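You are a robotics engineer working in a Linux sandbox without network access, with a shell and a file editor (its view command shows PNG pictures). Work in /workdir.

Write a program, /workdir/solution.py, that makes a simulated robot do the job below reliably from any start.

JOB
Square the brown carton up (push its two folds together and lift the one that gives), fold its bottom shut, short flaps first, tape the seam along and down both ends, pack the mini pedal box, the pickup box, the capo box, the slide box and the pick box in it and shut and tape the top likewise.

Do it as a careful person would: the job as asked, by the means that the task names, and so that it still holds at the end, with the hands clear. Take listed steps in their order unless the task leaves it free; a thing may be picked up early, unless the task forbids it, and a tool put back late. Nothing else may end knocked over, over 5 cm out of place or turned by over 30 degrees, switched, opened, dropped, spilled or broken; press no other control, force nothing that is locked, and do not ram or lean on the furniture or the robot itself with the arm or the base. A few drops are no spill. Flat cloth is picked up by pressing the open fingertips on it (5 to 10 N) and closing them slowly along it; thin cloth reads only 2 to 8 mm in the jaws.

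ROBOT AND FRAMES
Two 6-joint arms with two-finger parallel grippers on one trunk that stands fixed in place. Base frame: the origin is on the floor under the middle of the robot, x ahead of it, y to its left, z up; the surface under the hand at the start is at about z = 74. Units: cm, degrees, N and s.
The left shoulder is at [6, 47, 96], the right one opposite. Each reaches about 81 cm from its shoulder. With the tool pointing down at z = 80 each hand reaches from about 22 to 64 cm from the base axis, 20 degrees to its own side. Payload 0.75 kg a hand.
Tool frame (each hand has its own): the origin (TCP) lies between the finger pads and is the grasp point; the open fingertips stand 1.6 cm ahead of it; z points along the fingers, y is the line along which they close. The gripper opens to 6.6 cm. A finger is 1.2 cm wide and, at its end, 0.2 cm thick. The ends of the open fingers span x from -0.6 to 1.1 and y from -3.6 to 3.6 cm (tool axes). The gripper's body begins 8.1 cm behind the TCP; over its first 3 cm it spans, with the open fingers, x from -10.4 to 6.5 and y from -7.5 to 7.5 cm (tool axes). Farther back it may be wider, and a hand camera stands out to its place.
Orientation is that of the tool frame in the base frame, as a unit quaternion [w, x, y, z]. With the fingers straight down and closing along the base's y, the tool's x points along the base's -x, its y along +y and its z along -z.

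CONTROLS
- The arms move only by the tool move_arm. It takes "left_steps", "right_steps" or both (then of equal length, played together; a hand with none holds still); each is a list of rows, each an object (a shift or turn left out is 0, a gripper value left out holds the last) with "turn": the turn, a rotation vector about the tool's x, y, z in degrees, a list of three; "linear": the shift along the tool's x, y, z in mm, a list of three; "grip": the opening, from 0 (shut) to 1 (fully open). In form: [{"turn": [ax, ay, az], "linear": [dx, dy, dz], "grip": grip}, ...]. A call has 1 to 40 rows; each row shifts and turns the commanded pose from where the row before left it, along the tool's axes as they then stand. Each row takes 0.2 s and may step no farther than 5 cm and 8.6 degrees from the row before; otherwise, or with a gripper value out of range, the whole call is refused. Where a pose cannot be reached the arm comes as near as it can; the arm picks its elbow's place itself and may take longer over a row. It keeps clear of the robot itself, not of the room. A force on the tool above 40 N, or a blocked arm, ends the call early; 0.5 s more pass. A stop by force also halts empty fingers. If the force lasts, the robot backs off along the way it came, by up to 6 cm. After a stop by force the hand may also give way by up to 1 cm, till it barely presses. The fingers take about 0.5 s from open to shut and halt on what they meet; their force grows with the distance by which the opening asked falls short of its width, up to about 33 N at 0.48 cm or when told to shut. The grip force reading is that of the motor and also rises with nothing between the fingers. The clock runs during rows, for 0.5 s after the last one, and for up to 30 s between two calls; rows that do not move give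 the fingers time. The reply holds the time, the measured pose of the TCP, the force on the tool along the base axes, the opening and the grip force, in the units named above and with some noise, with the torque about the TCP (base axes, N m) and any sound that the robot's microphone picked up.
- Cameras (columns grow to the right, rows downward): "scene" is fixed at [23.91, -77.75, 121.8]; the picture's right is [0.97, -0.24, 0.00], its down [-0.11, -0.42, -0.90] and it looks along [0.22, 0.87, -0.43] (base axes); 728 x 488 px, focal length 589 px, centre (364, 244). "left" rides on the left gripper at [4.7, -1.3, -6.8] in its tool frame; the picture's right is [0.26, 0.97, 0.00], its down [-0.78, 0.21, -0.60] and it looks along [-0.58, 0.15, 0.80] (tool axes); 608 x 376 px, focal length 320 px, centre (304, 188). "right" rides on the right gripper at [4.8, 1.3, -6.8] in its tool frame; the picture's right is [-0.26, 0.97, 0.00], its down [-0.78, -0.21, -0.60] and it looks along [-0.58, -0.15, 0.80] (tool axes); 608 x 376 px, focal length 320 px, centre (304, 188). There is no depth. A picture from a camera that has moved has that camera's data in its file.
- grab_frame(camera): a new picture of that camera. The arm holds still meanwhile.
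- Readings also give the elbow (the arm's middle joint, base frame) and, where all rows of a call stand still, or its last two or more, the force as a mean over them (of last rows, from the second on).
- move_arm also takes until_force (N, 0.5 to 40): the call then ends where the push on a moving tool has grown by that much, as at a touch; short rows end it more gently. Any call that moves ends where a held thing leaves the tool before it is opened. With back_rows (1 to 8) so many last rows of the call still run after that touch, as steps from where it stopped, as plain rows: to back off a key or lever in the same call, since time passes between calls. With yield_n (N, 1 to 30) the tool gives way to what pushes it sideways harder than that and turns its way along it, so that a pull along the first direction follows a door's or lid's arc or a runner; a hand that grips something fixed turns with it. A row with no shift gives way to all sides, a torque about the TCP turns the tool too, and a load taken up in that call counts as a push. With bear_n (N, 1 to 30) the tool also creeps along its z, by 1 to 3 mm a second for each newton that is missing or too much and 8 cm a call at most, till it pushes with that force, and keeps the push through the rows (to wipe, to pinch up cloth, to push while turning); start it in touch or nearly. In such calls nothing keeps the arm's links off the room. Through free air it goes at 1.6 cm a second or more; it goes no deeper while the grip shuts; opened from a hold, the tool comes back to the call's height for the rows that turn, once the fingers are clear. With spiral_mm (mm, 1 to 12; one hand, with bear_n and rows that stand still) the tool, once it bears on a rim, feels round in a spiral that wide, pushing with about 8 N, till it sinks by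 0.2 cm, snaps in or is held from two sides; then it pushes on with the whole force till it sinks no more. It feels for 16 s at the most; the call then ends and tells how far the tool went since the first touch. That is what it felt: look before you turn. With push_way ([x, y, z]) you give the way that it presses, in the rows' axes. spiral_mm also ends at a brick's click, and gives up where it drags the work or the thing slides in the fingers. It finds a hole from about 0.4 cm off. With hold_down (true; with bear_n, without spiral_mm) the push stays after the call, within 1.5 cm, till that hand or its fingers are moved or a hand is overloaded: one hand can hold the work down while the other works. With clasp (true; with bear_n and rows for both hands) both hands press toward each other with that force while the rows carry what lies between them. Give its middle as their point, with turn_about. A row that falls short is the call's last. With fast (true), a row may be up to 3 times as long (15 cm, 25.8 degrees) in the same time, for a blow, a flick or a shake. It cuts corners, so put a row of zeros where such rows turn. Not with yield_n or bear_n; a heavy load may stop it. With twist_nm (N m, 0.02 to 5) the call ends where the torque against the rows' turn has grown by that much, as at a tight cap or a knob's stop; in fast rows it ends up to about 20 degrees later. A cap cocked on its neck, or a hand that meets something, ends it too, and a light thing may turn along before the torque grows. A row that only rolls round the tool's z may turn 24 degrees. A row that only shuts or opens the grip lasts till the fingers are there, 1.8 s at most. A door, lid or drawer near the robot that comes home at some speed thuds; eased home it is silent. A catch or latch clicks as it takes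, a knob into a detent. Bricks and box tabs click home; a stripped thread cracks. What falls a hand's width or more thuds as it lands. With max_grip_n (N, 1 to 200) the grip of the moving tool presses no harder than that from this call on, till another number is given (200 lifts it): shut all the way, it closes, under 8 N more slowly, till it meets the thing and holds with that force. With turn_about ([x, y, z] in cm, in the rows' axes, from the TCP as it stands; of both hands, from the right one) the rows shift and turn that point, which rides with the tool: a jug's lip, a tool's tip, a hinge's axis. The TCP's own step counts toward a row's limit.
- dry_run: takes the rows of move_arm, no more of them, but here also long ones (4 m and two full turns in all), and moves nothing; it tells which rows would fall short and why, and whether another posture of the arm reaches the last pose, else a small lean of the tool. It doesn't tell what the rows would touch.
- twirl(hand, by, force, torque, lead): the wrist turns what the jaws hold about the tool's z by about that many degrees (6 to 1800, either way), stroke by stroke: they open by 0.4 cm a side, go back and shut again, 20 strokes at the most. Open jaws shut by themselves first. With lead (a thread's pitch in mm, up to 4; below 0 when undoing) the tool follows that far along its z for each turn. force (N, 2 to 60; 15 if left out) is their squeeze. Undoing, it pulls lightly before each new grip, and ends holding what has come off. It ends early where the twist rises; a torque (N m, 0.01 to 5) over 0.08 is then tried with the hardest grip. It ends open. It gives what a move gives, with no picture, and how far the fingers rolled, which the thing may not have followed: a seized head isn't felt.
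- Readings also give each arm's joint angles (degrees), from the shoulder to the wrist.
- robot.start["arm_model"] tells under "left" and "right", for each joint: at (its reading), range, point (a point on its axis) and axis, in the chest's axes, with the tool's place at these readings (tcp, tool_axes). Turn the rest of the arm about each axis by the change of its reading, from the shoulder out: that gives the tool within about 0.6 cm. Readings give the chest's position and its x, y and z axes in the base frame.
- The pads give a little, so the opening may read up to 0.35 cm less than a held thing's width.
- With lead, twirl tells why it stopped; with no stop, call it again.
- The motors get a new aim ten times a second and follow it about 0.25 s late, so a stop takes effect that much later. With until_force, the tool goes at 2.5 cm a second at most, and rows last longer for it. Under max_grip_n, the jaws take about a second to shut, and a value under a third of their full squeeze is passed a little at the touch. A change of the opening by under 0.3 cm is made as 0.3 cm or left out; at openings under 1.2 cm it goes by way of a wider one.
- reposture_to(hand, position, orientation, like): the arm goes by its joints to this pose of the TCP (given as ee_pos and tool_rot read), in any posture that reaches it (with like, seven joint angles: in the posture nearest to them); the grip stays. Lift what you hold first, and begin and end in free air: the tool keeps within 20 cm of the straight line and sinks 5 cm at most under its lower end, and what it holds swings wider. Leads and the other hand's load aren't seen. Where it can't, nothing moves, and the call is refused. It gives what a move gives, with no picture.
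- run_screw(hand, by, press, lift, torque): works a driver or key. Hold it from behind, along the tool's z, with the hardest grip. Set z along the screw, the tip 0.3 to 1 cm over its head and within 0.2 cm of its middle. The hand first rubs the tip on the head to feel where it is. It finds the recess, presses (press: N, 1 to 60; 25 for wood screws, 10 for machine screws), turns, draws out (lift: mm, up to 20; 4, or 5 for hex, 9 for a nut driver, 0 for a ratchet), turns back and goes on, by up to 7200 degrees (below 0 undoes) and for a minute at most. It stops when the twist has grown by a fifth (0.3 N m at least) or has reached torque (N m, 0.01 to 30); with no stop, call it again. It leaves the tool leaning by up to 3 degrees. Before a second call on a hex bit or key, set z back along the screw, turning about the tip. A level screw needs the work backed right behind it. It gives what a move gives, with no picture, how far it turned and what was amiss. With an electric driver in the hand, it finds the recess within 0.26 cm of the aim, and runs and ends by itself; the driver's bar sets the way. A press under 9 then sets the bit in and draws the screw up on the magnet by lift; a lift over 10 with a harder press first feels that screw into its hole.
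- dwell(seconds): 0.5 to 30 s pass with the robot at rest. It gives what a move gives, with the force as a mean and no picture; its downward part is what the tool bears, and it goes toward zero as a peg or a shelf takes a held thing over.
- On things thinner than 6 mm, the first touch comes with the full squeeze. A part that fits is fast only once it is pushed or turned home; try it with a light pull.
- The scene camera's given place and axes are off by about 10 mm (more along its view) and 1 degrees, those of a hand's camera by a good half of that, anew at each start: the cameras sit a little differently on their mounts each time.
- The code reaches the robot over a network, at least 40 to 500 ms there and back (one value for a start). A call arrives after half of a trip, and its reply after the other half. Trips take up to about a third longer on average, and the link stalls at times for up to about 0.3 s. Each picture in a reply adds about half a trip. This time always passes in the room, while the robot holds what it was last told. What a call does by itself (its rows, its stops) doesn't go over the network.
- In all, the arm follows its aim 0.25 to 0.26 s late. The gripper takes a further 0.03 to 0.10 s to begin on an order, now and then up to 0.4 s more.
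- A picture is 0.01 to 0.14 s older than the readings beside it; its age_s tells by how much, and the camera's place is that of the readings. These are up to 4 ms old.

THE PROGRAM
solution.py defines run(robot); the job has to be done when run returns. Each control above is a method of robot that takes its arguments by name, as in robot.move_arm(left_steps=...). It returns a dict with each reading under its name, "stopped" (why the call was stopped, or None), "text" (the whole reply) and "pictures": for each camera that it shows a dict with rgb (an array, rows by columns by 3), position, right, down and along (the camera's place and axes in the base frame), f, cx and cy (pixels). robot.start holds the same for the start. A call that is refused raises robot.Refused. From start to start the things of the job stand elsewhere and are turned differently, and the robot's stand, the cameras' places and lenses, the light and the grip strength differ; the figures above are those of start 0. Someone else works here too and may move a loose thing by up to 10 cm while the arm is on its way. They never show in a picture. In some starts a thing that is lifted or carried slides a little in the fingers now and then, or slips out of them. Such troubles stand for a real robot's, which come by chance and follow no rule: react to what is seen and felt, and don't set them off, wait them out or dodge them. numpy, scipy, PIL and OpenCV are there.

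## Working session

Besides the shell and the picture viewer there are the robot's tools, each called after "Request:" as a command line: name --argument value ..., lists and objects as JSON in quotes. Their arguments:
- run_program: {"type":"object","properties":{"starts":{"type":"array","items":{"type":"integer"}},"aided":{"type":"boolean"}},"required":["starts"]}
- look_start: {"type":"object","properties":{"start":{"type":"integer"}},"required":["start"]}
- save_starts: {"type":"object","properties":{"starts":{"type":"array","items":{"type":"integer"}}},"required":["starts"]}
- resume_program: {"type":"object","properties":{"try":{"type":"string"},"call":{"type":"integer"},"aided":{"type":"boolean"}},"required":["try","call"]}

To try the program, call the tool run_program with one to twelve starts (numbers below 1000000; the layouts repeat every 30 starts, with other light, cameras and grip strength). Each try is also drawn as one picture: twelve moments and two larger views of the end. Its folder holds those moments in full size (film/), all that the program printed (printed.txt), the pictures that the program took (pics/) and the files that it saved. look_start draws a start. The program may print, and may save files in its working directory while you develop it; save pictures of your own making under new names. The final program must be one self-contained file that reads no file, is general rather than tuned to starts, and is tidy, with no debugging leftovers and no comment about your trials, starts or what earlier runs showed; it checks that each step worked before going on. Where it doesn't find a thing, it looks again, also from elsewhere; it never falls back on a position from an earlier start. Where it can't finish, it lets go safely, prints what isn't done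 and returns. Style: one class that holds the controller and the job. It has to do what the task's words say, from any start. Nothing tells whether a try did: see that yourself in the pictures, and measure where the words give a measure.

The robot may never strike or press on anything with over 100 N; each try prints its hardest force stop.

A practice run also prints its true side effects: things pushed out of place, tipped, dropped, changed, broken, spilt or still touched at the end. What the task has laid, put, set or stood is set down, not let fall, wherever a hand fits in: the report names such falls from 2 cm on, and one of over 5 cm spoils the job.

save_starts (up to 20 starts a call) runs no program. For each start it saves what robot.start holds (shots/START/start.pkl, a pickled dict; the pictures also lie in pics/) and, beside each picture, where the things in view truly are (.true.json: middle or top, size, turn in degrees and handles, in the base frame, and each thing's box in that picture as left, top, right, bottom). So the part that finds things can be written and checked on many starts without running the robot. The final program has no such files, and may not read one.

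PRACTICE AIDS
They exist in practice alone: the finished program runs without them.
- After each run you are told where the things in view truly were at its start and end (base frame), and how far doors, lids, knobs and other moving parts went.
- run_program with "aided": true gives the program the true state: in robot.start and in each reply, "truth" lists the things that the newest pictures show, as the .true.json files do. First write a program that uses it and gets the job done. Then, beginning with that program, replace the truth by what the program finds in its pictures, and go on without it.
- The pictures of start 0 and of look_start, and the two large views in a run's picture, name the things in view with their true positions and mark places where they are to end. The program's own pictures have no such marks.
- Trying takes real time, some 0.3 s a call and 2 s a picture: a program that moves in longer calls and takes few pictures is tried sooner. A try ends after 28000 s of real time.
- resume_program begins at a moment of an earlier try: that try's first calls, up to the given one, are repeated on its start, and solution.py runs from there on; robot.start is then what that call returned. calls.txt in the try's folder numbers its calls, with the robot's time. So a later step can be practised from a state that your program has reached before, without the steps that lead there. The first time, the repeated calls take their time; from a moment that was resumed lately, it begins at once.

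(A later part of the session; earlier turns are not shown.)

Request:
run_program --starts '[92,94,96,97,99,100,101,103,105,107,109,113]' --aided true

```text
start 92: the program ran to its end; ended at 1196 s after 505 calls; force stops 0; side effects: none; picture: runs/071_start92/film.png
truly, at the start (base frame, cm): brown carton middle [40.0, -14.0, 74.2], turned -90.0 degrees; mini pedal box middle [45.1, 31.9, 76.6], turned -38.0 degrees; brown carton inside top [35.5, -14.0, 82.3], turned -90.0 degrees; pickup box middle [56.1, 23.2, 76.0], turned -38.0 degrees; capo box middle [37.1, 26.5, 75.6], turned -40.0 degrees; slide box middle [45.5, 19.8, 76.0], turned -40.0 degrees; pick box middle [53.2, 13.7, 75.4], turned -37.0 degrees; brown carton left bottom flap middle [31.3, -11.0, 74.8], turned to 0.0 degrees (shut 90.0, open 0.0); brown carton front bottom flap middle [30.9, -14.0, 74.2], turned to 0.0 degrees (shut 90.0, open 0.0); blue order tray middle [47.9, 23.8, 74.6], turned -128.0 degrees; brown carton left wall middle [40.0, -11.0, 74.8], turned to 2.0 degrees (shut 90.0, open 0.0); brown carton left top flap middle [48.7, -11.0, 74.8], turned to 0.0 degrees (shut 90.0, open 0.0); brown carton back bottom flap middle [30.9, -30.0, 75.1], turned to 0.0 degrees (shut 90.0, open 0.0); brown carton front top flap middle [49.1, -14.0, 74.2], turned to 0.0 degrees (shut 90.0, open 0.0); brown carton back wall middle [40.0, -30.0, 75.1], turned to 178.0 degrees (shut 90.0, open 0.0); brown carton right bottom flap middle [31.3, -33.0, 74.5], turned to -0.0 degrees (shut 90.0, open 0.0)
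truly, at the end (base frame, cm): brown carton middle [33.2, -19.8, 79.2], turned 134.0 degrees; brown carton front top flap middle [36.2, -17.0, 84.3], turned to 90.2 degrees (shut 90.0, open 0.0); brown carton left top flap middle [44.0, -19.2, 83.9], turned to 90.0 degrees (shut 90.0, open 0.0); red tape gun middle [42.2, -47.5, 76.9], turned 9.0 degrees; brown carton left wall middle [46.9, -22.1, 79.2], turned to 89.5 degrees (shut 90.0, open 0.0); brown carton back top flap middle [42.0, -11.2, 84.3], turned to 90.3 degrees (shut 90.0, open 0.0); brown carton right top flap middle [34.2, -8.9, 83.9], turned to 90.0 degrees (shut 90.0, open 0.0); blue order tray middle [47.9, 23.8, 74.6], turned -129.0 degrees; brown carton back wall middle [44.9, -8.3, 79.2], turned to 90.5 degrees (shut 90.0, open 0.0); brown carton right wall middle [31.3, -6.0, 79.2], turned to 89.5 degrees (shut 90.0, open 0.0)
truly, parts that move: brown carton left bottom flap turns from 90 (shut) to 0 (open) degrees: 0 at the start, 0 to 152.8 on the way, 89.7 at the end; brown carton front bottom flap turns from 90 (shut) to 0 (open) degrees: 0 at the start, 0 to 91.9 on the way, 90.1 at the end; brown carton left wall turns from 90 (shut) to 0 (open) degrees: 2 at the start, 2 to 135 on the way, 89.5 at the end; brown carton left top flap turns from 90 (shut) to 0 (open) degrees: 0 at the start, 0 to 136.9 on the way, 90 at the end; brown carton back bottom flap turns from 90 (shut) to 0 (open) degrees: 0 at the start, -7.2 to 91.7 on the way, 90.1 at the end; brown carton front top flap turns from 90 (shut) to 0 (open) degrees: 0 at the start, -84.7 to 90.7 on the way, 90.2 at the end; brown carton back wall turns from 90 (shut) to 0 (open) degrees: 178 at the start, 45 to 178 on the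 way, 90.5 at the end; brown carton right bottom flap turns from 90 (shut) to 0 (open) degrees: -0 at the start, -0 to 142.9 on the way, 89.8 at the end
  tape ###############|
While trying to pack the pickup box: the pickup box is not between the fingers.
  tape2 ###############|
The carton is packed and taped shut.
['home:502'] end 1196 s, real 1712, cpu 159

start 94: the program ran to its end; ended at 1197 s after 468 calls; force stops 0; side effects: none; picture: runs/071_start94/film.png
truly, at the start (base frame, cm): mini pedal box middle [53.7, 16.9, 76.6], turned 96.0 degrees; brown carton inside top [33.5, -13.9, 82.3], turned -70.0 degrees; pickup box middle [52.4, 30.8, 76.0], turned 96.0 degrees; capo box middle [63.2, 14.8, 75.6], turned 94.0 degrees; slide box middle [62.1, 25.5, 76.0], turned 94.0 degrees; pick box middle [61.2, 35.3, 75.4], turned 97.0 degrees; brown carton left wall middle [36.7, -9.5, 74.8], turned to 2.0 degrees (shut 90.0, open 0.0); brown carton left bottom flap middle [28.5, -12.6, 74.8], turned to 0.0 degrees (shut 90.0, open 0.0); brown carton front bottom flap middle [29.2, -15.5, 74.2], turned to 0.0 degrees (shut 90.0, open 0.0); blue order tray middle [57.6, 24.5, 74.6], turned 6.0 degrees; brown carton left top flap middle [44.9, -6.5, 74.8], turned to 0.0 degrees (shut 90.0, open 0.0); brown carton front top flap middle [46.3, -9.2, 74.2], turned to 0.0 degrees (shut 90.0, open 0.0); brown carton back wall middle [43.2, -27.4, 75.1], turned to 178.0 degrees (shut 90.0, open 0.0); brown carton back bottom flap middle [34.7, -30.5, 75.1], turned to 0.0 degrees (shut 90.0, open 0.0); brown carton back top flap middle [51.8, -24.2, 75.1], turned to 0.0 degrees (shut 90.0, open 0.0); brown carton right bottom flap middle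 [36.1, -33.2, 74.5], turned to -0.0 degrees (shut 90.0, open 0.0)
truly, at the end (base frame, cm): brown carton middle [38.5, -34.5, 79.2], turned -168.0 degrees; mini pedal box middle [35.5, -5.4, 76.6], turned 40.0 degrees; pickup box middle [43.1, -27.6, 76.3], turned -78.0 degrees; pick box middle [61.2, 35.3, 75.4], turned 97.0 degrees; brown carton front top flap middle [39.1, -37.1, 87.4], turned to -40.6 degrees (shut 90.0, open 0.0); brown carton right top flap middle [25.7, -29.0, 88.0], turned to -0.0 degrees (shut 90.0, open 0.0); brown carton back top flap middle [34.8, -18.6, 88.4], turned to 0.2 degrees (shut 90.0, open 0.0); brown carton left top flap middle [47.6, -24.1, 88.0], turned to 0.0 degrees (shut 90.0, open 0.0); brown carton right wall middle [25.7, -28.9, 79.3], turned to 89.4 degrees (shut 90.0, open 0.0); brown carton left wall middle [47.6, -24.1, 79.3], turned to 89.4 degrees (shut 90.0, open 0.0); brown carton back wall middle [34.8, -18.6, 79.3], turned to 90.6 degrees (shut 90.0, open 0.0); brown carton front bottom flap middle [37.6, -30.5, 74.2], turned to 90.1 degrees (shut 90.0, open 0.0); brown carton right bottom flap middle [29.7, -28.0, 74.6], turned to 89.8 degrees (shut 90.0, open 0.0); brown carton left bottom flap middle [43.6, -25.0, 74.6], turned to 89.8 degrees (shut 90.0, open 0.0); brown carton back bottom flap middle [35.7, -22.5, 74.2], turned to 89.8 degrees (shut 90.0, open 0.0); red tape gun middle [45.1, -63.8, 76.9], turned -1.0 degrees
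truly, parts that move: brown carton left wall turns from 90 (shut) to 0 (open) degrees: 2 at the start, 2 to 135 on the way, 89.4 at the end; brown carton left bottom flap turns from 90 (shut) to 0 (open) degrees: 0 at the start, 0 to 150.1 on the way, 89.8 at the end; brown carton front bottom flap turns from 90 (shut) to 0 (open) degrees: 0 at the start, 0 to 91.3 on the way, 90.1 at the end; brown carton left top flap turns from 90 (shut) to 0 (open) degrees: 0 at the start, 0 to 0 on the way, 0 at the end; brown carton front top flap turns from 90 (shut) to 0 (open) degrees: 0 at the start, -81.9 to 2.2 on the way, -40.6 at the end; brown carton back wall turns from 90 (shut) to 0 (open) degrees: 178 at the start, 45 to 178 on the way, 90.6 at the end; brown carton back bottom flap turns from 90 (shut) to 0 (open) degrees: 0 at the start, -5.6 to 91.1 on the way, 89.8 at the end; brown carton back top flap turns from 90 (shut) to 0 (open) degrees: 0 at the start, -5.6 to 1.9 on the way, 0.2 at the end
  tape ###############|
While trying to pack the mini pedal box: the mini pedal box is not between the fingers.
While trying to pack the mini pedal box: the mini pedal box is not between the fingers.
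While trying to pack the mini pedal box: the mini pedal box is not between the fingers.
While trying to pack the mini pedal box: the mini pedal box is not between the fingers.
While trying to pack the mini pedal box: the mini pedal box is not between the fingers.
While trying to pack the mini pedal box: the mini pedal box is not between the fingers.
While trying to pack the mini pedal box: the mini pedal box is not between the fingers.
While trying to pack the mini pedal box: the mini pedal box is not between the fingers.
While trying to pack the mini pedal box: the mini pedal box is not between the fingers.
While trying to pack the mini pedal box: the mini pedal box is not between the fingers.
While trying to pack the mini pedal box: the mini pedal box is not between the fingers.
Giving up, as 12 tries to pack the mini pedal box were in vain. Not done: pack the mini pedal box; pack the capo box; pack the pick box; raise the long flap again; fold the short top flaps; fold the long top flaps; tape the top; put the tape gun back
['pedal:298'] end 1196 s, real 1607, cpu 180

start 96: the program ran to its end; ended at 1237 s after 506 calls; force stops 0; side effects: none; picture: runs/071_start96/film.png
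truly, at the start (base frame, cm): brown carton middle [39.5, -16.4, 74.2], turned -109.0 degrees; mini pedal box middle [51.7, 14.4, 76.6], turned -170.0 degrees; brown carton inside top [35.3, -15.0, 82.3], turned -109.0 degrees; pickup box middle [37.9, 11.8, 76.0], turned -170.0 degrees; capo box middle [52.9, 24.0, 75.6], turned -172.0 degrees; slide box middle [42.3, 22.0, 76.0], turned -172.0 degrees; pick box middle [32.7, 20.2, 75.4], turned -169.0 degrees; brown carton left bottom flap middle [32.2, -10.8, 74.8], turned to 0.0 degrees (shut 90.0, open 0.0); brown carton front bottom flap middle [30.9, -13.5, 74.2], turned to 0.0 degrees (shut 90.0, open 0.0); brown carton left wall middle [40.5, -13.6, 74.8], turned to 2.0 degrees (shut 90.0, open 0.0); brown carton back bottom flap middle [25.7, -28.6, 75.1], turned to 0.0 degrees (shut 90.0, open 0.0); brown carton left top flap middle [48.8, -16.4, 74.8], turned to 0.0 degrees (shut 90.0, open 0.0); brown carton back wall middle [34.4, -31.6, 75.1], turned to 178.0 degrees (shut 90.0, open 0.0); blue order tray middle [43.7, 17.6, 74.6], turned 100.0 degrees; brown carton front top flap middle [48.2, -19.4, 74.2], turned to 0.0 degrees (shut 90.0, open 0.0); brown carton back top flap middle [43.0, -34.5, 75.1], turned to 0.0 degrees (shut 90.0, open 0.0)
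truly, at the end (base frame, cm): brown carton middle [34.1, -20.1, 79.2], turned 134.0 degrees; brown carton front top flap middle [37.0, -17.3, 84.3], turned to 90.2 degrees (shut 90.0, open 0.0); brown carton left top flap middle [44.8, -19.5, 83.9], turned to 90.0 degrees (shut 90.0, open 0.0); brown carton left wall middle [47.7, -22.4, 79.2], turned to 89.3 degrees (shut 90.0, open 0.0); red tape gun middle [42.4, -54.0, 76.9], turned -1.0 degrees; brown carton back top flap middle [42.9, -11.5, 84.3], turned to 90.3 degrees (shut 90.0, open 0.0); brown carton right top flap middle [35.0, -9.2, 83.9], turned to 90.0 degrees (shut 90.0, open 0.0); blue order tray middle [43.7, 17.6, 74.6], turned 100.0 degrees; brown carton back wall middle [45.8, -8.6, 79.2], turned to 90.7 degrees (shut 90.0, open 0.0); brown carton right wall middle [32.2, -6.3, 79.2], turned to 89.3 degrees (shut 90.0, open 0.0); carton leaflet middle [66.9, -22.6, 87.3], turned -92.0 degrees
truly, parts that move: brown carton left bottom flap turns from 90 (shut) to 0 (open) degrees: 0 at the start, 0 to 153.2 on the way, 89.7 at the end; brown carton front bottom flap turns from 90 (shut) to 0 (open) degrees: 0 at the start, 0 to 91.2 on the way, 90 at the end; brown carton left wall turns from 90 (shut) to 0 (open) degrees: 2 at the start, 2 to 135 on the way, 89.3 at the end; brown carton back bottom flap turns from 90 (shut) to 0 (open) degrees: 0 at the start, -5.3 to 91 on the way, 90.1 at the end; brown carton left top flap turns from 90 (shut) to 0 (open) degrees: 0 at the start, 0 to 136.9 on the way, 90 at the end; brown carton back wall turns from 90 (shut) to 0 (open) degrees: 178 at the start, 45 to 178 on the way, 90.7 at the end; brown carton front top flap turns from 90 (shut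) to 0 (open) degrees: 0 at the start, -82.7 to 90.6 on the way, 90.2 at the end; brown carton back top flap turns from 90 (shut) to 0 (open) degrees: 0 at the start, -5.1 to 90.6 on the way, 90.3 at the end
  tape ###############|
  tape2 ###############|
The carton is packed and taped shut.
['home:503'] end 1237 s, real 1751, cpu 159

start 97: the program ran to its end; ended at 1165 s after 491 calls; force stops 0; side effects: none; picture: runs/071_start97/film.png
truly, at the start (base frame, cm): brown carton middle [42.1, -12.0, 74.2], turned -101.0 degrees; mini pedal box middle [40.3, 27.0, 76.6], turned -11.0 degrees; brown carton inside top [37.7, -11.1, 82.3], turned -101.0 degrees; pickup box middle [54.0, 24.3, 76.0], turned -11.0 degrees; capo box middle [35.6, 18.5, 75.6], turned -13.0 degrees; slide box middle [46.2, 16.5, 76.0], turned -13.0 degrees; pick box middle [55.9, 14.6, 75.4], turned -10.0 degrees; brown carton left wall middle [42.7, -9.0, 74.8], turned to 2.0 degrees (shut 90.0, open 0.0); brown carton left bottom flap middle [34.1, -7.3, 74.8], turned to 0.0 degrees (shut 90.0, open 0.0); brown carton front bottom flap middle [33.2, -10.2, 74.2], turned to 0.0 degrees (shut 90.0, open 0.0); brown carton left top flap middle [51.3, -10.7, 74.8], turned to 0.0 degrees (shut 90.0, open 0.0); brown carton front top flap middle [51.1, -13.7, 74.2], turned to 0.0 degrees (shut 90.0, open 0.0); brown carton back wall middle [39.1, -27.7, 75.1], turned to 178.0 degrees (shut 90.0, open 0.0); brown carton back bottom flap middle [30.1, -25.9, 75.1], turned to 0.0 degrees (shut 90.0, open 0.0); brown carton right wall middle [38.5, -30.6, 74.5], turned to 2.0 degrees (shut 90.0, open 0.0); brown carton back top flap middle [48.0, -29.4, 75.1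], turned to 0.0 degrees (shut 90.0, open 0.0)
truly, at the end (base frame, cm): brown carton middle [33.3, -19.3, 79.2], turned 132.0 degrees; brown carton front top flap middle [36.3, -16.5, 84.3], turned to 90.2 degrees (shut 90.0, open 0.0); brown carton left top flap middle [44.1, -19.1, 83.9], turned to 90.0 degrees (shut 90.0, open 0.0); brown carton left wall middle [46.8, -22.1, 79.2], turned to 89.8 degrees (shut 90.0, open 0.0); red tape gun middle [43.0, -54.0, 76.9], turned 0.0 degrees; brown carton back top flap middle [42.4, -11.0, 84.3], turned to 90.3 degrees (shut 90.0, open 0.0); brown carton right top flap middle [34.6, -8.5, 83.9], turned to 90.0 degrees (shut 90.0, open 0.0); blue order tray middle [46.5, 21.1, 74.6], turned -101.0 degrees; brown carton front bottom flap middle [36.3, -16.5, 74.2], turned to 90.0 degrees (shut 90.0, open 0.0); brown carton back wall middle [45.4, -8.3, 79.2], turned to 90.2 degrees (shut 90.0, open 0.0); brown carton right wall middle [31.8, -5.5, 79.2], turned to 89.8 degrees (shut 90.0, open 0.0)
truly, parts that move: brown carton left wall turns from 90 (shut) to 0 (open) degrees: 2 at the start, 2 to 135.1 on the way, 89.8 at the end; brown carton left bottom flap turns from 90 (shut) to 0 (open) degrees: 0 at the start, 0 to 153.1 on the way, 89.7 at the end; brown carton front bottom flap turns from 90 (shut) to 0 (open) degrees: 0 at the start, 0 to 91.1 on the way, 90 at the end; brown carton left top flap turns from 90 (shut) to 0 (open) degrees: 0 at the start, 0 to 136.9 on the way, 90 at the end; brown carton front top flap turns from 90 (shut) to 0 (open) degrees: 0 at the start, -83.5 to 90.9 on the way, 90.2 at the end; brown carton back wall turns from 90 (shut) to 0 (open) degrees: 178 at the start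, 45 to 178 on the way, 90.2 at the end; brown carton back bottom flap turns from 90 (shut) to 0 (open) degrees: 0 at the start, -6.1 to 90.9 on the way, 90.1 at the end; brown carton right wall turns from 90 (shut) to 0 (open) degrees: 2 at the start, 2 to 135.1 on the way, 89.8 at the end
  tape ###############|
  tape2 ###############|
The carton is packed and taped shut.
['home:488'] end 1165 s, real 1694, cpu 156

start 99: the program ran to its end; ended at 1398 s after 501 calls; force stops 0; side effects: none; picture: runs/071_start99/film.png
truly, at the start (base frame, cm): brown carton middle [40.0, -14.0, 74.2], turned -90.0 degrees; mini pedal box middle [36.6, 14.9, 76.6], turned 74.0 degrees; brown carton inside top [35.5, -14.0, 82.3], turned -90.0 degrees; pickup box middle [40.4, 28.4, 76.0], turned 74.0 degrees; capo box middle [44.7, 9.6, 75.6], turned 72.0 degrees; slide box middle [47.6, 20.0, 76.0], turned 72.0 degrees; pick box middle [50.2, 29.4, 75.4], turned 75.0 degrees; blue order tray middle [43.0, 20.6, 74.6], turned -16.0 degrees; brown carton left bottom flap middle [31.3, -11.0, 74.8], turned to 0.0 degrees (shut 90.0, open 0.0); brown carton front bottom flap middle [30.9, -14.0, 74.2], turned to 0.0 degrees (shut 90.0, open 0.0); brown carton left wall middle [40.0, -11.0, 74.8], turned to 2.0 degrees (shut 90.0, open 0.0); brown carton left top flap middle [48.7, -11.0, 74.8], turned to 0.0 degrees (shut 90.0, open 0.0); brown carton back bottom flap middle [30.9, -30.0, 75.1], turned to 0.0 degrees (shut 90.0, open 0.0); brown carton front top flap middle [49.1, -14.0, 74.2], turned to 0.0 degrees (shut 90.0, open 0.0); brown carton back wall middle [40.0, -30.0, 75.1], turned to 178.0 degrees (shut 90.0, open 0.0); brown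 carton right bottom flap middle [31.3, -33.0, 74.5], turned to -0.0 degrees (shut 90.0, open 0.0)
truly, at the end (base frame, cm): brown carton middle [33.0, -19.7, 79.2], turned 132.0 degrees; brown carton front top flap middle [36.0, -16.9, 84.3], turned to 90.2 degrees (shut 90.0, open 0.0); brown carton left top flap middle [43.8, -19.4, 83.9], turned to 90.0 degrees (shut 90.0, open 0.0); red tape gun middle [42.1, -48.8, 76.9], turned 6.0 degrees; brown carton left wall middle [46.6, -22.4, 79.2], turned to 89.8 degrees (shut 90.0, open 0.0); brown carton back top flap middle [42.1, -11.3, 84.3], turned to 90.3 degrees (shut 90.0, open 0.0); brown carton right top flap middle [34.2, -8.9, 83.9], turned to 90.0 degrees (shut 90.0, open 0.0); blue order tray middle [43.0, 20.6, 74.6], turned -16.0 degrees; brown carton front bottom flap middle [36.0, -16.9, 74.2], turned to 90.0 degrees (shut 90.0, open 0.0); brown carton back wall middle [45.1, -8.6, 79.2], turned to 90.2 degrees (shut 90.0, open 0.0); brown carton right wall middle [31.5, -5.9, 79.2], turned to 89.8 degrees (shut 90.0, open 0.0)
truly, parts that move: brown carton left bottom flap turns from 90 (shut) to 0 (open) degrees: 0 at the start, 0 to 149.7 on the way, 89.7 at the end; brown carton front bottom flap turns from 90 (shut) to 0 (open) degrees: 0 at the start, 0 to 91.3 on the way, 90 at the end; brown carton left wall turns from 90 (shut) to 0 (open) degrees: 2 at the start, 2 to 135.1 on the way, 89.8 at the end; brown carton left top flap turns from 90 (shut) to 0 (open) degrees: 0 at the start, 0 to 136.8 on the way, 90 at the end; brown carton back bottom flap turns from 90 (shut) to 0 (open) degrees: 0 at the start, -5.6 to 91.3 on the way, 90.1 at the end; brown carton front top flap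 turns from 90 (shut) to 0 (open) degrees: 0 at the start, -85.2 to 91 on the way, 90.2 at the end; brown carton back wall turns from 90 (shut) to 0 (open) degrees: 178 at the start, 45 to 178 on the way, 90.2 at the end; brown carton right bottom flap turns from 90 (shut) to 0 (open) degrees: -0 at the start, -0 to 147.7 on the way, 89.7 at the end
While trying to stand the carton up: the carton seems to have moved.
  tape ###############|
  tape2 ###############|
The carton is packed and taped shut.
['home:498'] end 1397 s, real 1856, cpu 158

start 100: the program ran to its end; ended at 1249 s after 495 calls; force stops 0; side effects: none; picture: runs/071_start100/film.png
truly, at the start (base frame, cm): brown carton middle [38.6, -4.2, 74.2], turned -89.0 degrees; mini pedal box middle [42.4, 32.3, 76.6], turned -95.0 degrees; brown carton inside top [34.2, -4.3, 82.3], turned -89.0 degrees; pickup box middle [41.2, 18.3, 76.0], turned -95.0 degrees; capo box middle [33.5, 36.0, 75.6], turned -97.0 degrees; slide box middle [32.6, 25.3, 76.0], turned -97.0 degrees; pick box middle [31.8, 15.5, 75.4], turned -94.0 degrees; brown carton left wall middle [38.6, -1.2, 74.8], turned to 2.0 degrees (shut 90.0, open 0.0); brown carton left bottom flap middle [29.8, -1.4, 74.8], turned to 0.0 degrees (shut 90.0, open 0.0); brown carton front bottom flap middle [29.5, -4.4, 74.2], turned to 0.0 degrees (shut 90.0, open 0.0); brown carton left top flap middle [47.3, -1.0, 74.8], turned to 0.0 degrees (shut 90.0, open 0.0); brown carton front top flap middle [47.8, -4.0, 74.2], turned to 0.0 degrees (shut 90.0, open 0.0); brown carton back wall middle [39.0, -20.2, 75.1], turned to 178.0 degrees (shut 90.0, open 0.0); brown carton back bottom flap middle [29.8,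 -20.4, 75.1], turned to 0.0 degrees (shut 90.0, open 0.0); blue order tray middle [37.2, 25.5, 74.6], turned 175.0 degrees; brown carton right wall middle [39.0, -23.2, 74.5], turned to 2.0 degrees (shut 90.0, open 0.0)
truly, at the end (base frame, cm): brown carton middle [32.5, -19.5, 79.2], turned 133.0 degrees; brown carton front top flap middle [35.5, -16.7, 84.3], turned to 90.3 degrees (shut 90.0, open 0.0); brown carton left top flap middle [43.3, -19.0, 83.9], turned to 90.0 degrees (shut 90.0, open 0.0); red tape gun middle [45.0, -37.4, 76.9], turned -4.0 degrees; brown carton left wall middle [46.1, -22.0, 79.2], turned to 89.8 degrees (shut 90.0, open 0.0); blue order tray middle [37.2, 25.5, 74.6], turned 175.0 degrees; brown carton back top flap middle [41.4, -11.0, 84.3], turned to 90.3 degrees (shut 90.0, open 0.0); brown carton right top flap middle [33.6, -8.7, 83.9], turned to 90.0 degrees (shut 90.0, open 0.0); brown carton front bottom flap middle [35.5, -16.7, 74.2], turned to 90.0 degrees (shut 90.0, open 0.0); brown carton back wall middle [44.4, -8.2, 79.2], turned to 90.2 degrees (shut 90.0, open 0.0); brown carton right wall middle [30.8, -5.7, 79.2], turned to 89.8 degrees (shut 90.0, open 0.0)
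truly, parts that move: brown carton left wall turns from 90 (shut) to 0 (open) degrees: 2 at the start, 2 to 135 on the way, 89.8 at the end; brown carton left bottom flap turns from 90 (shut) to 0 (open) degrees: 0 at the start, 0 to 153.1 on the way, 89.7 at the end; brown carton front bottom flap turns from 90 (shut) to 0 (open) degrees: 0 at the start, 0 to 91.1 on the way, 90 at the end; brown carton left top flap turns from 90 (shut) to 0 (open) degrees: 0 at the start, 0 to 136.9 on the way, 90 at the end; brown carton front top flap turns from 90 (shut) to 0 (open) degrees: 0 at the start, -84.3 to 91 on the way, 90.3 at the end; brown carton back wall turns from 90 (shut) to 0 (open) degrees: 178 at the start, 45 to 178 on the way, 90.2 at the end; brown carton back bottom flap turns from 90 (shut) to 0 (open) degrees: 0 at the start, -7.1 to 90.9 on the way, 90.1 at the end; brown carton right wall turns from 90 (shut) to 0 (open) degrees: 2 at the start, 2 to 135 on the way, 89.8 at the end
  tape ###############|
While trying to pack the slide box: the slide box is not between the fingers.
  tape2 ###############|
The carton is packed and taped shut.
['home:492'] end 1248 s, real 1719, cpu 155

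start 101: the program ran to its end; ended at 1161 s after 501 calls; force stops 0; side effects: none; picture: runs/071_start101/film.png
truly, at the start (base frame, cm): brown carton middle [40.0, -9.0, 74.2], turned -90.0 degrees; mini pedal box middle [55.7, 23.6, 76.6], turned 168.0 degrees; brown carton inside top [35.5, -9.0, 82.3], turned -90.0 degrees; pickup box middle [42.1, 26.6, 76.0], turned 168.0 degrees; capo box middle [60.7, 31.9, 75.6], turned 166.0 degrees; slide box middle [50.1, 34.2, 76.0], turned 166.0 degrees; pick box middle [40.5, 36.3, 75.4], turned 169.0 degrees; brown carton left bottom flap middle [31.3, -6.0, 74.8], turned to 0.0 degrees (shut 90.0, open 0.0); brown carton front bottom flap middle [30.9, -9.0, 74.2], turned to 0.0 degrees (shut 90.0, open 0.0); brown carton left wall middle [40.0, -6.0, 74.8], turned to 2.0 degrees (shut 90.0, open 0.0); brown carton back bottom flap middle [30.9, -25.0, 75.1], turned to 0.0 degrees (shut 90.0, open 0.0); brown carton left top flap middle [48.7, -6.0, 74.8], turned to 0.0 degrees (shut 90.0, open 0.0); brown carton back wall middle [40.0, -25.0, 75.1], turned to 178.0 degrees (shut 90.0, open 0.0); brown carton front top flap middle [49.1, -9.0, 74.2], turned to 0.0 degrees (shut 90.0, open 0.0); brown carton back top flap middle [49.1, -25.0, 75.1], turned to 0.0 degrees (shut 90.0, open 0.0); blue order tray middle [49.7, 29.6, 74.6], turned 78.0 degrees
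truly, at the end (base frame, cm): brown carton middle [33.4, -20.4, 79.2], turned 135.0 degrees; brown carton front top flap middle [36.3, -17.6, 84.3], turned to 90.2 degrees (shut 90.0, open 0.0); brown carton left top flap middle [44.1, -19.7, 83.9], turned to 90.0 degrees (shut 90.0, open 0.0); red tape gun middle [42.8, -44.9, 76.9], turned -11.0 degrees; brown carton left wall middle [47.0, -22.6, 79.2], turned to 89.3 degrees (shut 90.0, open 0.0); brown carton back top flap middle [42.0, -11.7, 84.3], turned to 90.3 degrees (shut 90.0, open 0.0); brown carton right top flap middle [34.2, -9.5, 83.9], turned to 90.0 degrees (shut 90.0, open 0.0); blue order tray middle [49.7, 29.6, 74.6], turned 78.0 degrees; brown carton back wall middle [44.9, -8.8, 79.2], turned to 90.7 degrees (shut 90.0, open 0.0); brown carton right wall middle [31.3, -6.7, 79.2], turned to 89.3 degrees (shut 90.0, open 0.0)
truly, parts that move: brown carton left bottom flap turns from 90 (shut) to 0 (open) degrees: 0 at the start, 0 to 148.9 on the way, 89.7 at the end; brown carton front bottom flap turns from 90 (shut) to 0 (open) degrees: 0 at the start, 0 to 90.5 on the way, 90.1 at the end; brown carton left wall turns from 90 (shut) to 0 (open) degrees: 2 at the start, 2 to 135 on the way, 89.3 at the end; brown carton back bottom flap turns from 90 (shut) to 0 (open) degrees: 0 at the start, -6.5 to 90.6 on the way, 90.1 at the end; brown carton left top flap turns from 90 (shut) to 0 (open) degrees: 0 at the start, 0 to 136.8 on the way, 90 at the end; brown carton back wall turns from 90 (shut) to 0 (open) degrees: 178 at the start, 45 to 178 on the way, 90.7 at the end; brown carton front top flap turns from 90 (shut) to 0 (open) degrees: 0 at the start, -86 to 90.6 on the way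, 90.2 at the end; brown carton back top flap turns from 90 (shut) to 0 (open) degrees: 0 at the start, -4.6 to 90.6 on the way, 90.3 at the end
  tape ###############|
  tape2 ###############|
The carton is packed and taped shut.
['home:498'] end 1161 s, real 1639, cpu 153

start 103: the program ran to its end; ended at 227 s after 100 calls; force stops 0; side effects: none; picture: runs/071_start103/film.png
truly, at the start (base frame, cm): mini pedal box middle [41.5, 22.2, 76.6], turned 72.0 degrees; brown carton inside top [30.5, -14.0, 82.3], turned -90.0 degrees; pickup box middle [45.8, 35.5, 76.0], turned 72.0 degrees; capo box middle [49.4, 16.5, 75.6], turned 70.0 degrees; slide box middle [52.7, 26.8, 76.0], turned 70.0 degrees; pick box middle [55.7, 36.1, 75.4], turned 73.0 degrees; blue order tray middle [48.1, 27.6, 74.6], turned -18.0 degrees; brown carton left bottom flap middle [26.3, -11.0, 74.8], turned to 0.0 degrees (shut 90.0, open 0.0); brown carton left wall middle [35.0, -11.0, 74.8], turned to 2.0 degrees (shut 90.0, open 0.0); brown carton front bottom flap middle [25.9, -14.0, 74.2], turned to 0.0 degrees (shut 90.0, open 0.0); brown carton left top flap middle [43.7, -11.0, 74.8], turned to 0.0 degrees (shut 90.0, open 0.0); brown carton front top flap middle [44.1, -14.0, 74.2], turned to 0.0 degrees (shut 90.0, open 0.0); brown carton back bottom flap middle [25.9, -30.0, 75.1], turned to 0.0 degrees (shut 90.0, open 0.0); brown carton back wall middle [35.0, -30.0, 75.1], turned to 178.0 degrees (shut 90.0, open 0.0); brown carton right bottom flap middle [26.3, -33.0, 74.5], turned to -0.0 degrees (shut 90.0, open 0.0); brown carton right wall middle [35.0, -33.0, 74.5], turned to 2.0 degrees (shut 90.0, open 0.0)
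truly, at the end (base frame, cm): brown carton middle [35.0, -14.0, 74.2], turned -90.0 degrees; mini pedal box middle [41.5, 22.2, 76.6], turned 72.0 degrees; brown carton inside top [30.5, -14.0, 82.3], turned -90.0 degrees; pickup box middle [45.8, 35.5, 76.0], turned 72.0 degrees; capo box middle [49.4, 16.5, 75.6], turned 70.0 degrees; slide box middle [52.7, 26.8, 76.0], turned 70.0 degrees; pick box middle [55.7, 36.1, 75.4], turned 73.0 degrees; red tape gun middle [36.5, -48.0, 76.9], turned 0.0 degrees; brown carton back wall middle [35.0, -30.0, 75.1], turned to 178.0 degrees (shut 90.0, open 0.0); brown carton right wall middle [35.0, -33.0, 74.5], turned to 2.0 degrees (shut 90.0, open 0.0); brown carton back bottom flap middle [25.9, -30.0, 75.1], turned to 0.0 degrees (shut 90.0, open 0.0); brown carton right bottom flap middle [26.3, -33.0, 74.5], turned to -0.0 degrees (shut 90.0, open 0.0); brown carton back top flap middle [44.1, -30.0, 75.1], turned to 0.0 degrees (shut 90.0, open 0.0); blue order tray middle [48.1, 27.6, 74.6], turned -18.0 degrees; brown carton front bottom flap middle [25.9, -14.0, 74.2], turned to 0.0 degrees (shut 90.0, open 0.0); brown carton front top flap middle [44.1, -14.0, 74.2], turned to 0.0 degrees (shut 90.0, open 0.0)
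truly, parts that move: brown carton left bottom flap turns from 90 (shut) to 0 (open) degrees: 0 at the start, 0 to 0 on the way, 0 at the end; brown carton left wall turns from 90 (shut) to 0 (open) degrees: 2 at the start, 2 to 2 on the way, 2 at the end; brown carton front bottom flap turns from 90 (shut) to 0 (open) degrees: 0 at the start, 0 to 0 on the way, 0 at the end; brown carton left top flap turns from 90 (shut) to 0 (open) degrees: 0 at the start, 0 to 0 on the way, 0 at the end; brown carton front top flap turns from 90 (shut) to 0 (open) degrees: 0 at the start, 0 to 0 on the way, 0 at the end; brown carton back bottom flap turns from 90 (shut) to 0 (open) degrees: 0 at the start, 0 to 0 on the way, 0 at the end; brown carton back wall turns from 90 (shut) to 0 (open) degrees: 178 at the start, 178 to 178 on the way, 178 at the end; brown carton right bottom flap turns from 90 (shut) to 0 (open) degrees: -0 at the start, -0 to -0 on the way, -0 at the end
While trying to square the carton up: there is no room to square the carton up.
While trying to square the carton up: there is no room to square the carton up.
While trying to square the carton up: there is no room to square the carton up.
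While trying to square the carton up: there is no room to square the carton up.
While trying to square the carton up: there is no room to square the carton up.
While trying to square the carton up: there is no room to square the carton up.
While trying to square the carton up: there is no room to square the carton up.
While trying to square the carton up: there is no room to square the carton up.
While trying to square the carton up: there is no room to square the carton up.
While trying to square the carton up: there is no room to square the carton up.
While trying to square the carton up: there is no room to square the carton up.
While trying to square the carton up: there is no room to square the carton up.
Giving up, as 12 tries to square the carton up were in vain. Not done: square the carton up; stand the carton up; fold the short bottom flaps; fold the long bottom flaps; tape the bottom; turn the carton over; pack the pickup box; pack the slide box; pack the mini pedal box; pack the capo box; pack the pick box; raise the long flap again; fold the short top flaps; fold the long top flaps; tape the top; put the tape gun back
['square:25'] end 227 s, real 577, cpu 88

start 105: the program ran to its end; ended at 1267 s after 519 calls; force stops 0; side effects: none; picture: runs/071_start105/film.png
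truly, at the start (base frame, cm): brown carton middle [40.0, -4.0, 74.2], turned -90.0 degrees; mini pedal box middle [35.2, 24.2, 76.6], turned 76.0 degrees; brown carton inside top [35.5, -4.0, 82.3], turned -90.0 degrees; pickup box middle [38.6, 37.8, 76.0], turned 76.0 degrees; capo box middle [43.4, 19.1, 75.6], turned 74.0 degrees; slide box middle [46.0, 29.6, 76.0], turned 74.0 degrees; pick box middle [48.4, 39.1, 75.4], turned 77.0 degrees; brown carton left bottom flap middle [31.3, -1.0, 74.8], turned to 0.0 degrees (shut 90.0, open 0.0); brown carton front bottom flap middle [30.9, -4.0, 74.2], turned to 0.0 degrees (shut 90.0, open 0.0); brown carton left wall middle [40.0, -1.0, 74.8], turned to 2.0 degrees (shut 90.0, open 0.0); brown carton back bottom flap middle [30.9, -20.0, 75.1], turned to 0.0 degrees (shut 90.0, open 0.0); blue order tray middle [41.4, 30.1, 74.6], turned -14.0 degrees; brown carton left top flap middle [48.7, -1.0, 74.8], turned to 0.0 degrees (shut 90.0, open 0.0); brown carton back wall middle [40.0, -20.0, 75.1], turned to 178.0 degrees (shut 90.0, open 0.0); brown carton front top flap middle [49.1, -4.0, 74.2], turned to 0.0 degrees (shut 90.0, open 0.0); brown carton right bottom flap middle [31.3, -23.0, 74.5], turned to -0.0 degrees (shut 90.0, open 0.0)
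truly, at the end (base frame, cm): brown carton middle [33.3, -19.0, 79.2], turned 134.0 degrees; brown carton front top flap middle [36.3, -16.2, 84.3], turned to 90.2 degrees (shut 90.0, open 0.0); brown carton left top flap middle [44.1, -18.5, 83.9], turned to 90.0 degrees (shut 90.0, open 0.0); red tape gun middle [42.5, -39.5, 76.9], turned -4.0 degrees; brown carton left wall middle [47.0, -21.4, 79.2], turned to 89.5 degrees (shut 90.0, open 0.0); blue order tray middle [41.4, 30.1, 74.6], turned -14.0 degrees; brown carton back top flap middle [42.1, -10.4, 84.3], turned to 90.3 degrees (shut 90.0, open 0.0); brown carton right top flap middle [34.3, -8.2, 83.9], turned to 90.0 degrees (shut 90.0, open 0.0); brown carton front bottom flap middle [36.3, -16.2, 74.2], turned to 90.0 degrees (shut 90.0, open 0.0); brown carton back wall middle [45.1, -7.6, 79.2], turned to 90.5 degrees (shut 90.0, open 0.0); brown carton right wall middle [31.5, -5.2, 79.2], turned to 89.5 degrees (shut 90.0, open 0.0)
truly, parts that move: brown carton left bottom flap turns from 90 (shut) to 0 (open) degrees: 0 at the start, 0 to 149.2 on the way, 89.8 at the end; brown carton front bottom flap turns from 90 (shut) to 0 (open) degrees: 0 at the start, 0 to 90.7 on the way, 90 at the end; brown carton left wall turns from 90 (shut) to 0 (open) degrees: 2 at the start, 2 to 135.1 on the way, 89.5 at the end; brown carton back bottom flap turns from 90 (shut) to 0 (open) degrees: 0 at the start, -5.9 to 90.5 on the way, 90.1 at the end; brown carton left top flap turns from 90 (shut) to 0 (open) degrees: 0 at the start, 0 to 136.9 on the way, 90 at the end; brown carton back wall turns from 90 (shut) to 0 (open) degrees: 178 at the start, 45 to 178 on the way, 90.5 at the end; brown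 carton front top flap turns from 90 (shut) to 0 (open) degrees: 0 at the start, -84.7 to 90.9 on the way, 90.2 at the end; brown carton right bottom flap turns from 90 (shut) to 0 (open) degrees: -0 at the start, -0 to 142.6 on the way, 89.7 at the end
  tape ###############|
While trying to pack the capo box: what the left hand held has slipped out.
While trying to pack the capo box: what the right hand held has slipped out.
  tape2 ###############|
The carton is packed and taped shut.
['home:516'] end 1267 s, real 1738, cpu 160

start 107: the program ran to its end; ended at 1265 s after 502 calls; force stops 0; side effects: none; picture: runs/071_start107/film.png
truly, at the start (base frame, cm): brown carton middle [40.0, -9.0, 74.2], turned -90.0 degrees; mini pedal box middle [59.8, 30.9, 76.6], turned -138.0 degrees; brown carton inside top [35.5, -9.0, 82.3], turned -90.0 degrees; pickup box middle [49.4, 21.5, 76.0], turned -138.0 degrees; capo box middle [55.9, 39.7, 75.6], turned -140.0 degrees; slide box middle [47.9, 32.5, 76.0], turned -140.0 degrees; pick box middle [40.6, 26.0, 75.4], turned -137.0 degrees; brown carton left bottom flap middle [31.3, -6.0, 74.8], turned to 0.0 degrees (shut 90.0, open 0.0); brown carton front bottom flap middle [30.9, -9.0, 74.2], turned to 0.0 degrees (shut 90.0, open 0.0); brown carton left wall middle [40.0, -6.0, 74.8], turned to 2.0 degrees (shut 90.0, open 0.0); blue order tray middle [51.4, 29.5, 74.6], turned 132.0 degrees; brown carton back bottom flap middle [30.9, -25.0, 75.1], turned to 0.0 degrees (shut 90.0, open 0.0); brown carton left top flap middle [48.7, -6.0, 74.8], turned to 0.0 degrees (shut 90.0, open 0.0); brown carton front top flap middle [49.1, -9.0, 74.2], turned to 0.0 degrees (shut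 90.0, open 0.0); brown carton back wall middle [40.0, -25.0, 75.1], turned to 178.0 degrees (shut 90.0, open 0.0); brown carton right bottom flap middle [31.3, -28.0, 74.5], turned to -0.0 degrees (shut 90.0, open 0.0)
truly, at the end (base frame, cm): brown carton middle [33.5, -19.5, 79.2], turned 133.0 degrees; brown carton front top flap middle [36.4, -16.7, 84.3], turned to 90.2 degrees (shut 90.0, open 0.0); brown carton left top flap middle [44.3, -19.0, 83.9], turned to 90.0 degrees (shut 90.0, open 0.0); red tape gun middle [42.7, -43.3, 76.9], turned 12.0 degrees; brown carton left wall middle [47.1, -22.0, 79.2], turned to 89.6 degrees (shut 90.0, open 0.0); brown carton back top flap middle [42.4, -11.0, 84.3], turned to 90.3 degrees (shut 90.0, open 0.0); brown carton right top flap middle [34.5, -8.7, 83.9], turned to 90.0 degrees (shut 90.0, open 0.0); blue order tray middle [51.4, 29.5, 74.6], turned 132.0 degrees; brown carton front bottom flap middle [36.4, -16.7, 74.2], turned to 90.0 degrees (shut 90.0, open 0.0); brown carton back wall middle [45.3, -8.2, 79.2], turned to 90.4 degrees (shut 90.0, open 0.0); brown carton right wall middle [31.7, -5.7, 79.2], turned to 89.6 degrees (shut 90.0, open 0.0)
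truly, parts that move: brown carton left bottom flap turns from 90 (shut) to 0 (open) degrees: 0 at the start, 0 to 152.2 on the way, 89.7 at the end; brown carton front bottom flap turns from 90 (shut) to 0 (open) degrees: 0 at the start, 0 to 90.6 on the way, 90 at the end; brown carton left wall turns from 90 (shut) to 0 (open) degrees: 2 at the start, 2 to 135 on the way, 89.6 at the end; brown carton back bottom flap turns from 90 (shut) to 0 (open) degrees: 0 at the start, -6.1 to 90.6 on the way, 90.1 at the end; brown carton left top flap turns from 90 (shut) to 0 (open) degrees: 0 at the start, 0 to 136.8 on the way, 90 at the end; brown carton front top flap turns from 90 (shut) to 0 (open) degrees: 0 at the start, -84.3 to 90.8 on the way, 90.2 at the end; brown carton back wall turns from 90 (shut) to 0 (open) degrees: 178 at the start, 45 to 178 on the way, 90.4 at the end; brown carton right bottom flap turns from 90 (shut) to 0 (open) degrees: -0 at the start, -0 to 148.7 on the way, 89.8 at the end
  tape ###############|
While trying to pack the pickup box: there is no room to take the carton by its flap.
  tape2 ###############|
The carton is packed and taped shut.
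['home:499'] end 1265 s, real 1711, cpu 155

start 109: the program ran to its end; ended at 1276 s after 521 calls; force stops 0; side effects: none; picture: runs/071_start109/film.png
truly, at the start (base frame, cm): brown carton middle [39.0, -16.0, 74.2], turned -82.0 degrees; mini pedal box middle [52.1, 34.7, 76.6], turned -60.0 degrees; brown carton inside top [34.6, -16.6, 82.3], turned -82.0 degrees; pickup box middle [59.2, 22.7, 76.0], turned -60.0 degrees; capo box middle [42.6, 32.6, 75.6], turned -62.0 degrees; slide box middle [48.1, 23.3, 76.0], turned -62.0 degrees; pick box middle [53.1, 14.9, 75.4], turned -59.0 degrees; blue order tray middle [51.7, 26.2, 74.6], turned -150.0 degrees; brown carton left bottom flap middle [29.9, -14.2, 74.8], turned to 0.0 degrees (shut 90.0, open 0.0); brown carton front bottom flap middle [29.9, -17.2, 74.2], turned to 0.0 degrees (shut 90.0, open 0.0); brown carton left wall middle [38.6, -13.0, 74.8], turned to 2.0 degrees (shut 90.0, open 0.0); brown carton left top flap middle [47.3, -11.9, 74.8], turned to 0.0 degrees (shut 90.0, open 0.0); brown carton front top flap middle [48.0, -14.8, 74.2], turned to 0.0 degrees (shut 90.0, open 0.0); brown carton back bottom flap middle [32.0, -33.1, 75.1], turned to 0.0 degrees (shut 90.0, open 0.0); brown carton back wall middle [41.1, -31.9, 75.1], turned to 178.0 degrees (shut 90.0, open 0.0); brown carton back top flap middle [50.1, -30.7, 75.1], turned to 0.0 degrees (shut 90.0, open 0.0)
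truly, at the end (base frame, cm): brown carton middle [33.5, -19.3, 79.2], turned 133.0 degrees; brown carton front top flap middle [36.5, -16.6, 84.3], turned to 90.2 degrees (shut 90.0, open 0.0); brown carton left top flap middle [44.2, -19.0, 83.9], turned to 90.0 degrees (shut 90.0, open 0.0); brown carton left wall middle [47.0, -22.0, 79.2], turned to 89.2 degrees (shut 90.0, open 0.0); brown carton back top flap middle [42.4, -10.9, 84.3], turned to 90.3 degrees (shut 90.0, open 0.0); red tape gun middle [49.9, -46.4, 76.9], turned 12.0 degrees; brown carton right top flap middle [34.7, -8.5, 83.9], turned to 90.0 degrees (shut 90.0, open 0.0); blue order tray middle [51.7, 26.2, 74.6], turned -150.0 degrees; brown carton back wall middle [45.4, -8.1, 79.2], turned to 90.8 degrees (shut 90.0, open 0.0); brown carton right wall middle [31.9, -5.5, 79.2], turned to 89.2 degrees (shut 90.0, open 0.0); brown carton back bottom flap middle [42.4, -10.9, 74.2], turned to 90.0 degrees (shut 90.0, open 0.0)
truly, parts that move: brown carton left bottom flap turns from 90 (shut) to 0 (open) degrees: 0 at the start, 0 to 153.3 on the way, 89.7 at the end; brown carton front bottom flap turns from 90 (shut) to 0 (open) degrees: 0 at the start, 0 to 90.5 on the way, 90.1 at the end; brown carton left wall turns from 90 (shut) to 0 (open) degrees: 2 at the start, 2 to 135 on the way, 89.2 at the end; brown carton left top flap turns from 90 (shut) to 0 (open) degrees: 0 at the start, 0 to 136.9 on the way, 90 at the end; brown carton front top flap turns from 90 (shut) to 0 (open) degrees: 0 at the start, -83.8 to 90.8 on the way, 90.2 at the end; brown carton back bottom flap turns from 90 (shut) to 0 (open) degrees: 0 at the start, -5.6 to 90.4 on the way, 90 at the end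; brown carton back wall turns from 90 (shut) to 0 (open) degrees: 178 at the start, 45 to 178 on the way, 90.8 at the end; brown carton back top flap turns from 90 (shut) to 0 (open) degrees: 0 at the start, -6.8 to 90.7 on the way, 90.3 at the end
  tape ###############|
While trying to turn the carton over: the carton seems to have moved.
While trying to pack the pickup box: what the left hand held has slipped out.
  tape2 ###############|
The carton is packed and taped shut.
['home:518'] end 1276 s, real 1689, cpu 160

start 113: the program ran to its end; ended at 231 s after 100 calls; force stops 0; side effects: none; picture: runs/071_start113/film.png
truly, at the start (base frame, cm): brown carton middle [35.0, -14.0, 74.2], turned -90.0 degrees; mini pedal box middle [43.4, 16.4, 76.6], turned 149.0 degrees; brown carton inside top [30.5, -14.0, 82.3], turned -90.0 degrees; pickup box middle [31.4, 23.6, 76.0], turned 149.0 degrees; capo box middle [50.7, 22.7, 75.6], turned 147.0 degrees; slide box middle [41.4, 28.3, 76.0], turned 147.0 degrees; pick box middle [33.0, 33.3, 75.4], turned 150.0 degrees; blue order tray middle [39.6, 24.0, 74.6], turned 59.0 degrees; brown carton left bottom flap middle [26.3, -11.0, 74.8], turned to 0.0 degrees (shut 90.0, open 0.0); brown carton left wall middle [35.0, -11.0, 74.8], turned to 2.0 degrees (shut 90.0, open 0.0); brown carton front bottom flap middle [25.9, -14.0, 74.2], turned to 0.0 degrees (shut 90.0, open 0.0); brown carton left top flap middle [43.7, -11.0, 74.8], turned to 0.0 degrees (shut 90.0, open 0.0); brown carton front top flap middle [44.1, -14.0, 74.2], turned to 0.0 degrees (shut 90.0, open 0.0); brown carton back bottom flap middle [25.9, -30.0, 75.1], turned to 0.0 degrees (shut 90.0, open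 0.0); brown carton back wall middle [35.0, -30.0, 75.1], turned to 178.0 degrees (shut 90.0, open 0.0); brown carton back top flap middle [44.1, -30.0, 75.1], turned to 0.0 degrees (shut 90.0, open 0.0)
truly, at the end (base frame, cm): brown carton middle [35.0, -14.0, 74.2], turned -90.0 degrees; mini pedal box middle [43.4, 16.4, 76.6], turned 149.0 degrees; brown carton inside top [30.5, -14.0, 82.3], turned -90.0 degrees; pickup box middle [31.4, 23.6, 76.0], turned 149.0 degrees; capo box middle [50.7, 22.7, 75.6], turned 147.0 degrees; slide box middle [41.4, 28.3, 76.0], turned 147.0 degrees; pick box middle [33.0, 33.3, 75.4], turned 150.0 degrees; red tape gun middle [36.5, -48.0, 76.9], turned 0.0 degrees; brown carton back wall middle [35.0, -30.0, 75.1], turned to 178.0 degrees (shut 90.0, open 0.0); brown carton back bottom flap middle [25.9, -30.0, 75.1], turned to 0.0 degrees (shut 90.0, open 0.0); brown carton back top flap middle [44.1, -30.0, 75.1], turned to 0.0 degrees (shut 90.0, open 0.0); blue order tray middle [39.6, 24.0, 74.6], turned 59.0 degrees; brown carton front bottom flap middle [25.9, -14.0, 74.2], turned to 0.0 degrees (shut 90.0, open 0.0); brown carton front top flap middle [44.1, -14.0, 74.2], turned to 0.0 degrees (shut 90.0, open 0.0); brown carton left wall middle [35.0, -11.0, 74.8], turned to 2.0 degrees (shut 90.0, open 0.0); brown carton left bottom flap middle [26.3, -11.0, 74.8], turned to 0.0 degrees (shut 90.0, open 0.0)
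truly, parts that move: brown carton left bottom flap turns from 90 (shut) to 0 (open) degrees: 0 at the start, 0 to 0 on the way, 0 at the end; brown carton left wall turns from 90 (shut) to 0 (open) degrees: 2 at the start, 2 to 2 on the way, 2 at the end; brown carton front bottom flap turns from 90 (shut) to 0 (open) degrees: 0 at the start, 0 to 0 on the way, 0 at the end; brown carton left top flap turns from 90 (shut) to 0 (open) degrees: 0 at the start, 0 to 0 on the way, 0 at the end; brown carton front top flap turns from 90 (shut) to 0 (open) degrees: 0 at the start, 0 to 0 on the way, 0 at the end; brown carton back bottom flap turns from 90 (shut) to 0 (open) degrees: 0 at the start, 0 to 0 on the way, 0 at the end; brown carton back wall turns from 90 (shut) to 0 (open) degrees: 178 at the start, 178 to 178 on the way, 178 at the end; brown carton back top flap turns from 90 (shut) to 0 (open) degrees: 0 at the start, 0 to 0 on the way, 0 at the end
While trying to square the carton up: there is no room to square the carton up.
While trying to square the carton up: there is no room to square the carton up.
While trying to square the carton up: there is no room to square the carton up.
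While trying to square the carton up: there is no room to square the carton up.
While trying to square the carton up: there is no room to square the carton up.
While trying to square the carton up: there is no room to square the carton up.
While trying to square the carton up: there is no room to square the carton up.
While trying to square the carton up: there is no room to square the carton up.
While trying to square the carton up: there is no room to square the carton up.
While trying to square the carton up: there is no room to square the carton up.
While trying to square the carton up: there is no room to square the carton up.
While trying to square the carton up: there is no room to square the carton up.
Giving up, as 12 tries to square the carton up were in vain. Not done: square the carton up; stand the carton up; fold the short bottom flaps; fold the long bottom flaps; tape the bottom; turn the carton over; pack the pickup box; pack the slide box; pack the mini pedal box; pack the capo box; pack the pick box; raise the long flap again; fold the short top flaps; fold the long top flaps; tape the top; put the tape gun back
['square:25'] end 231 s, real 561, cpu 85
```

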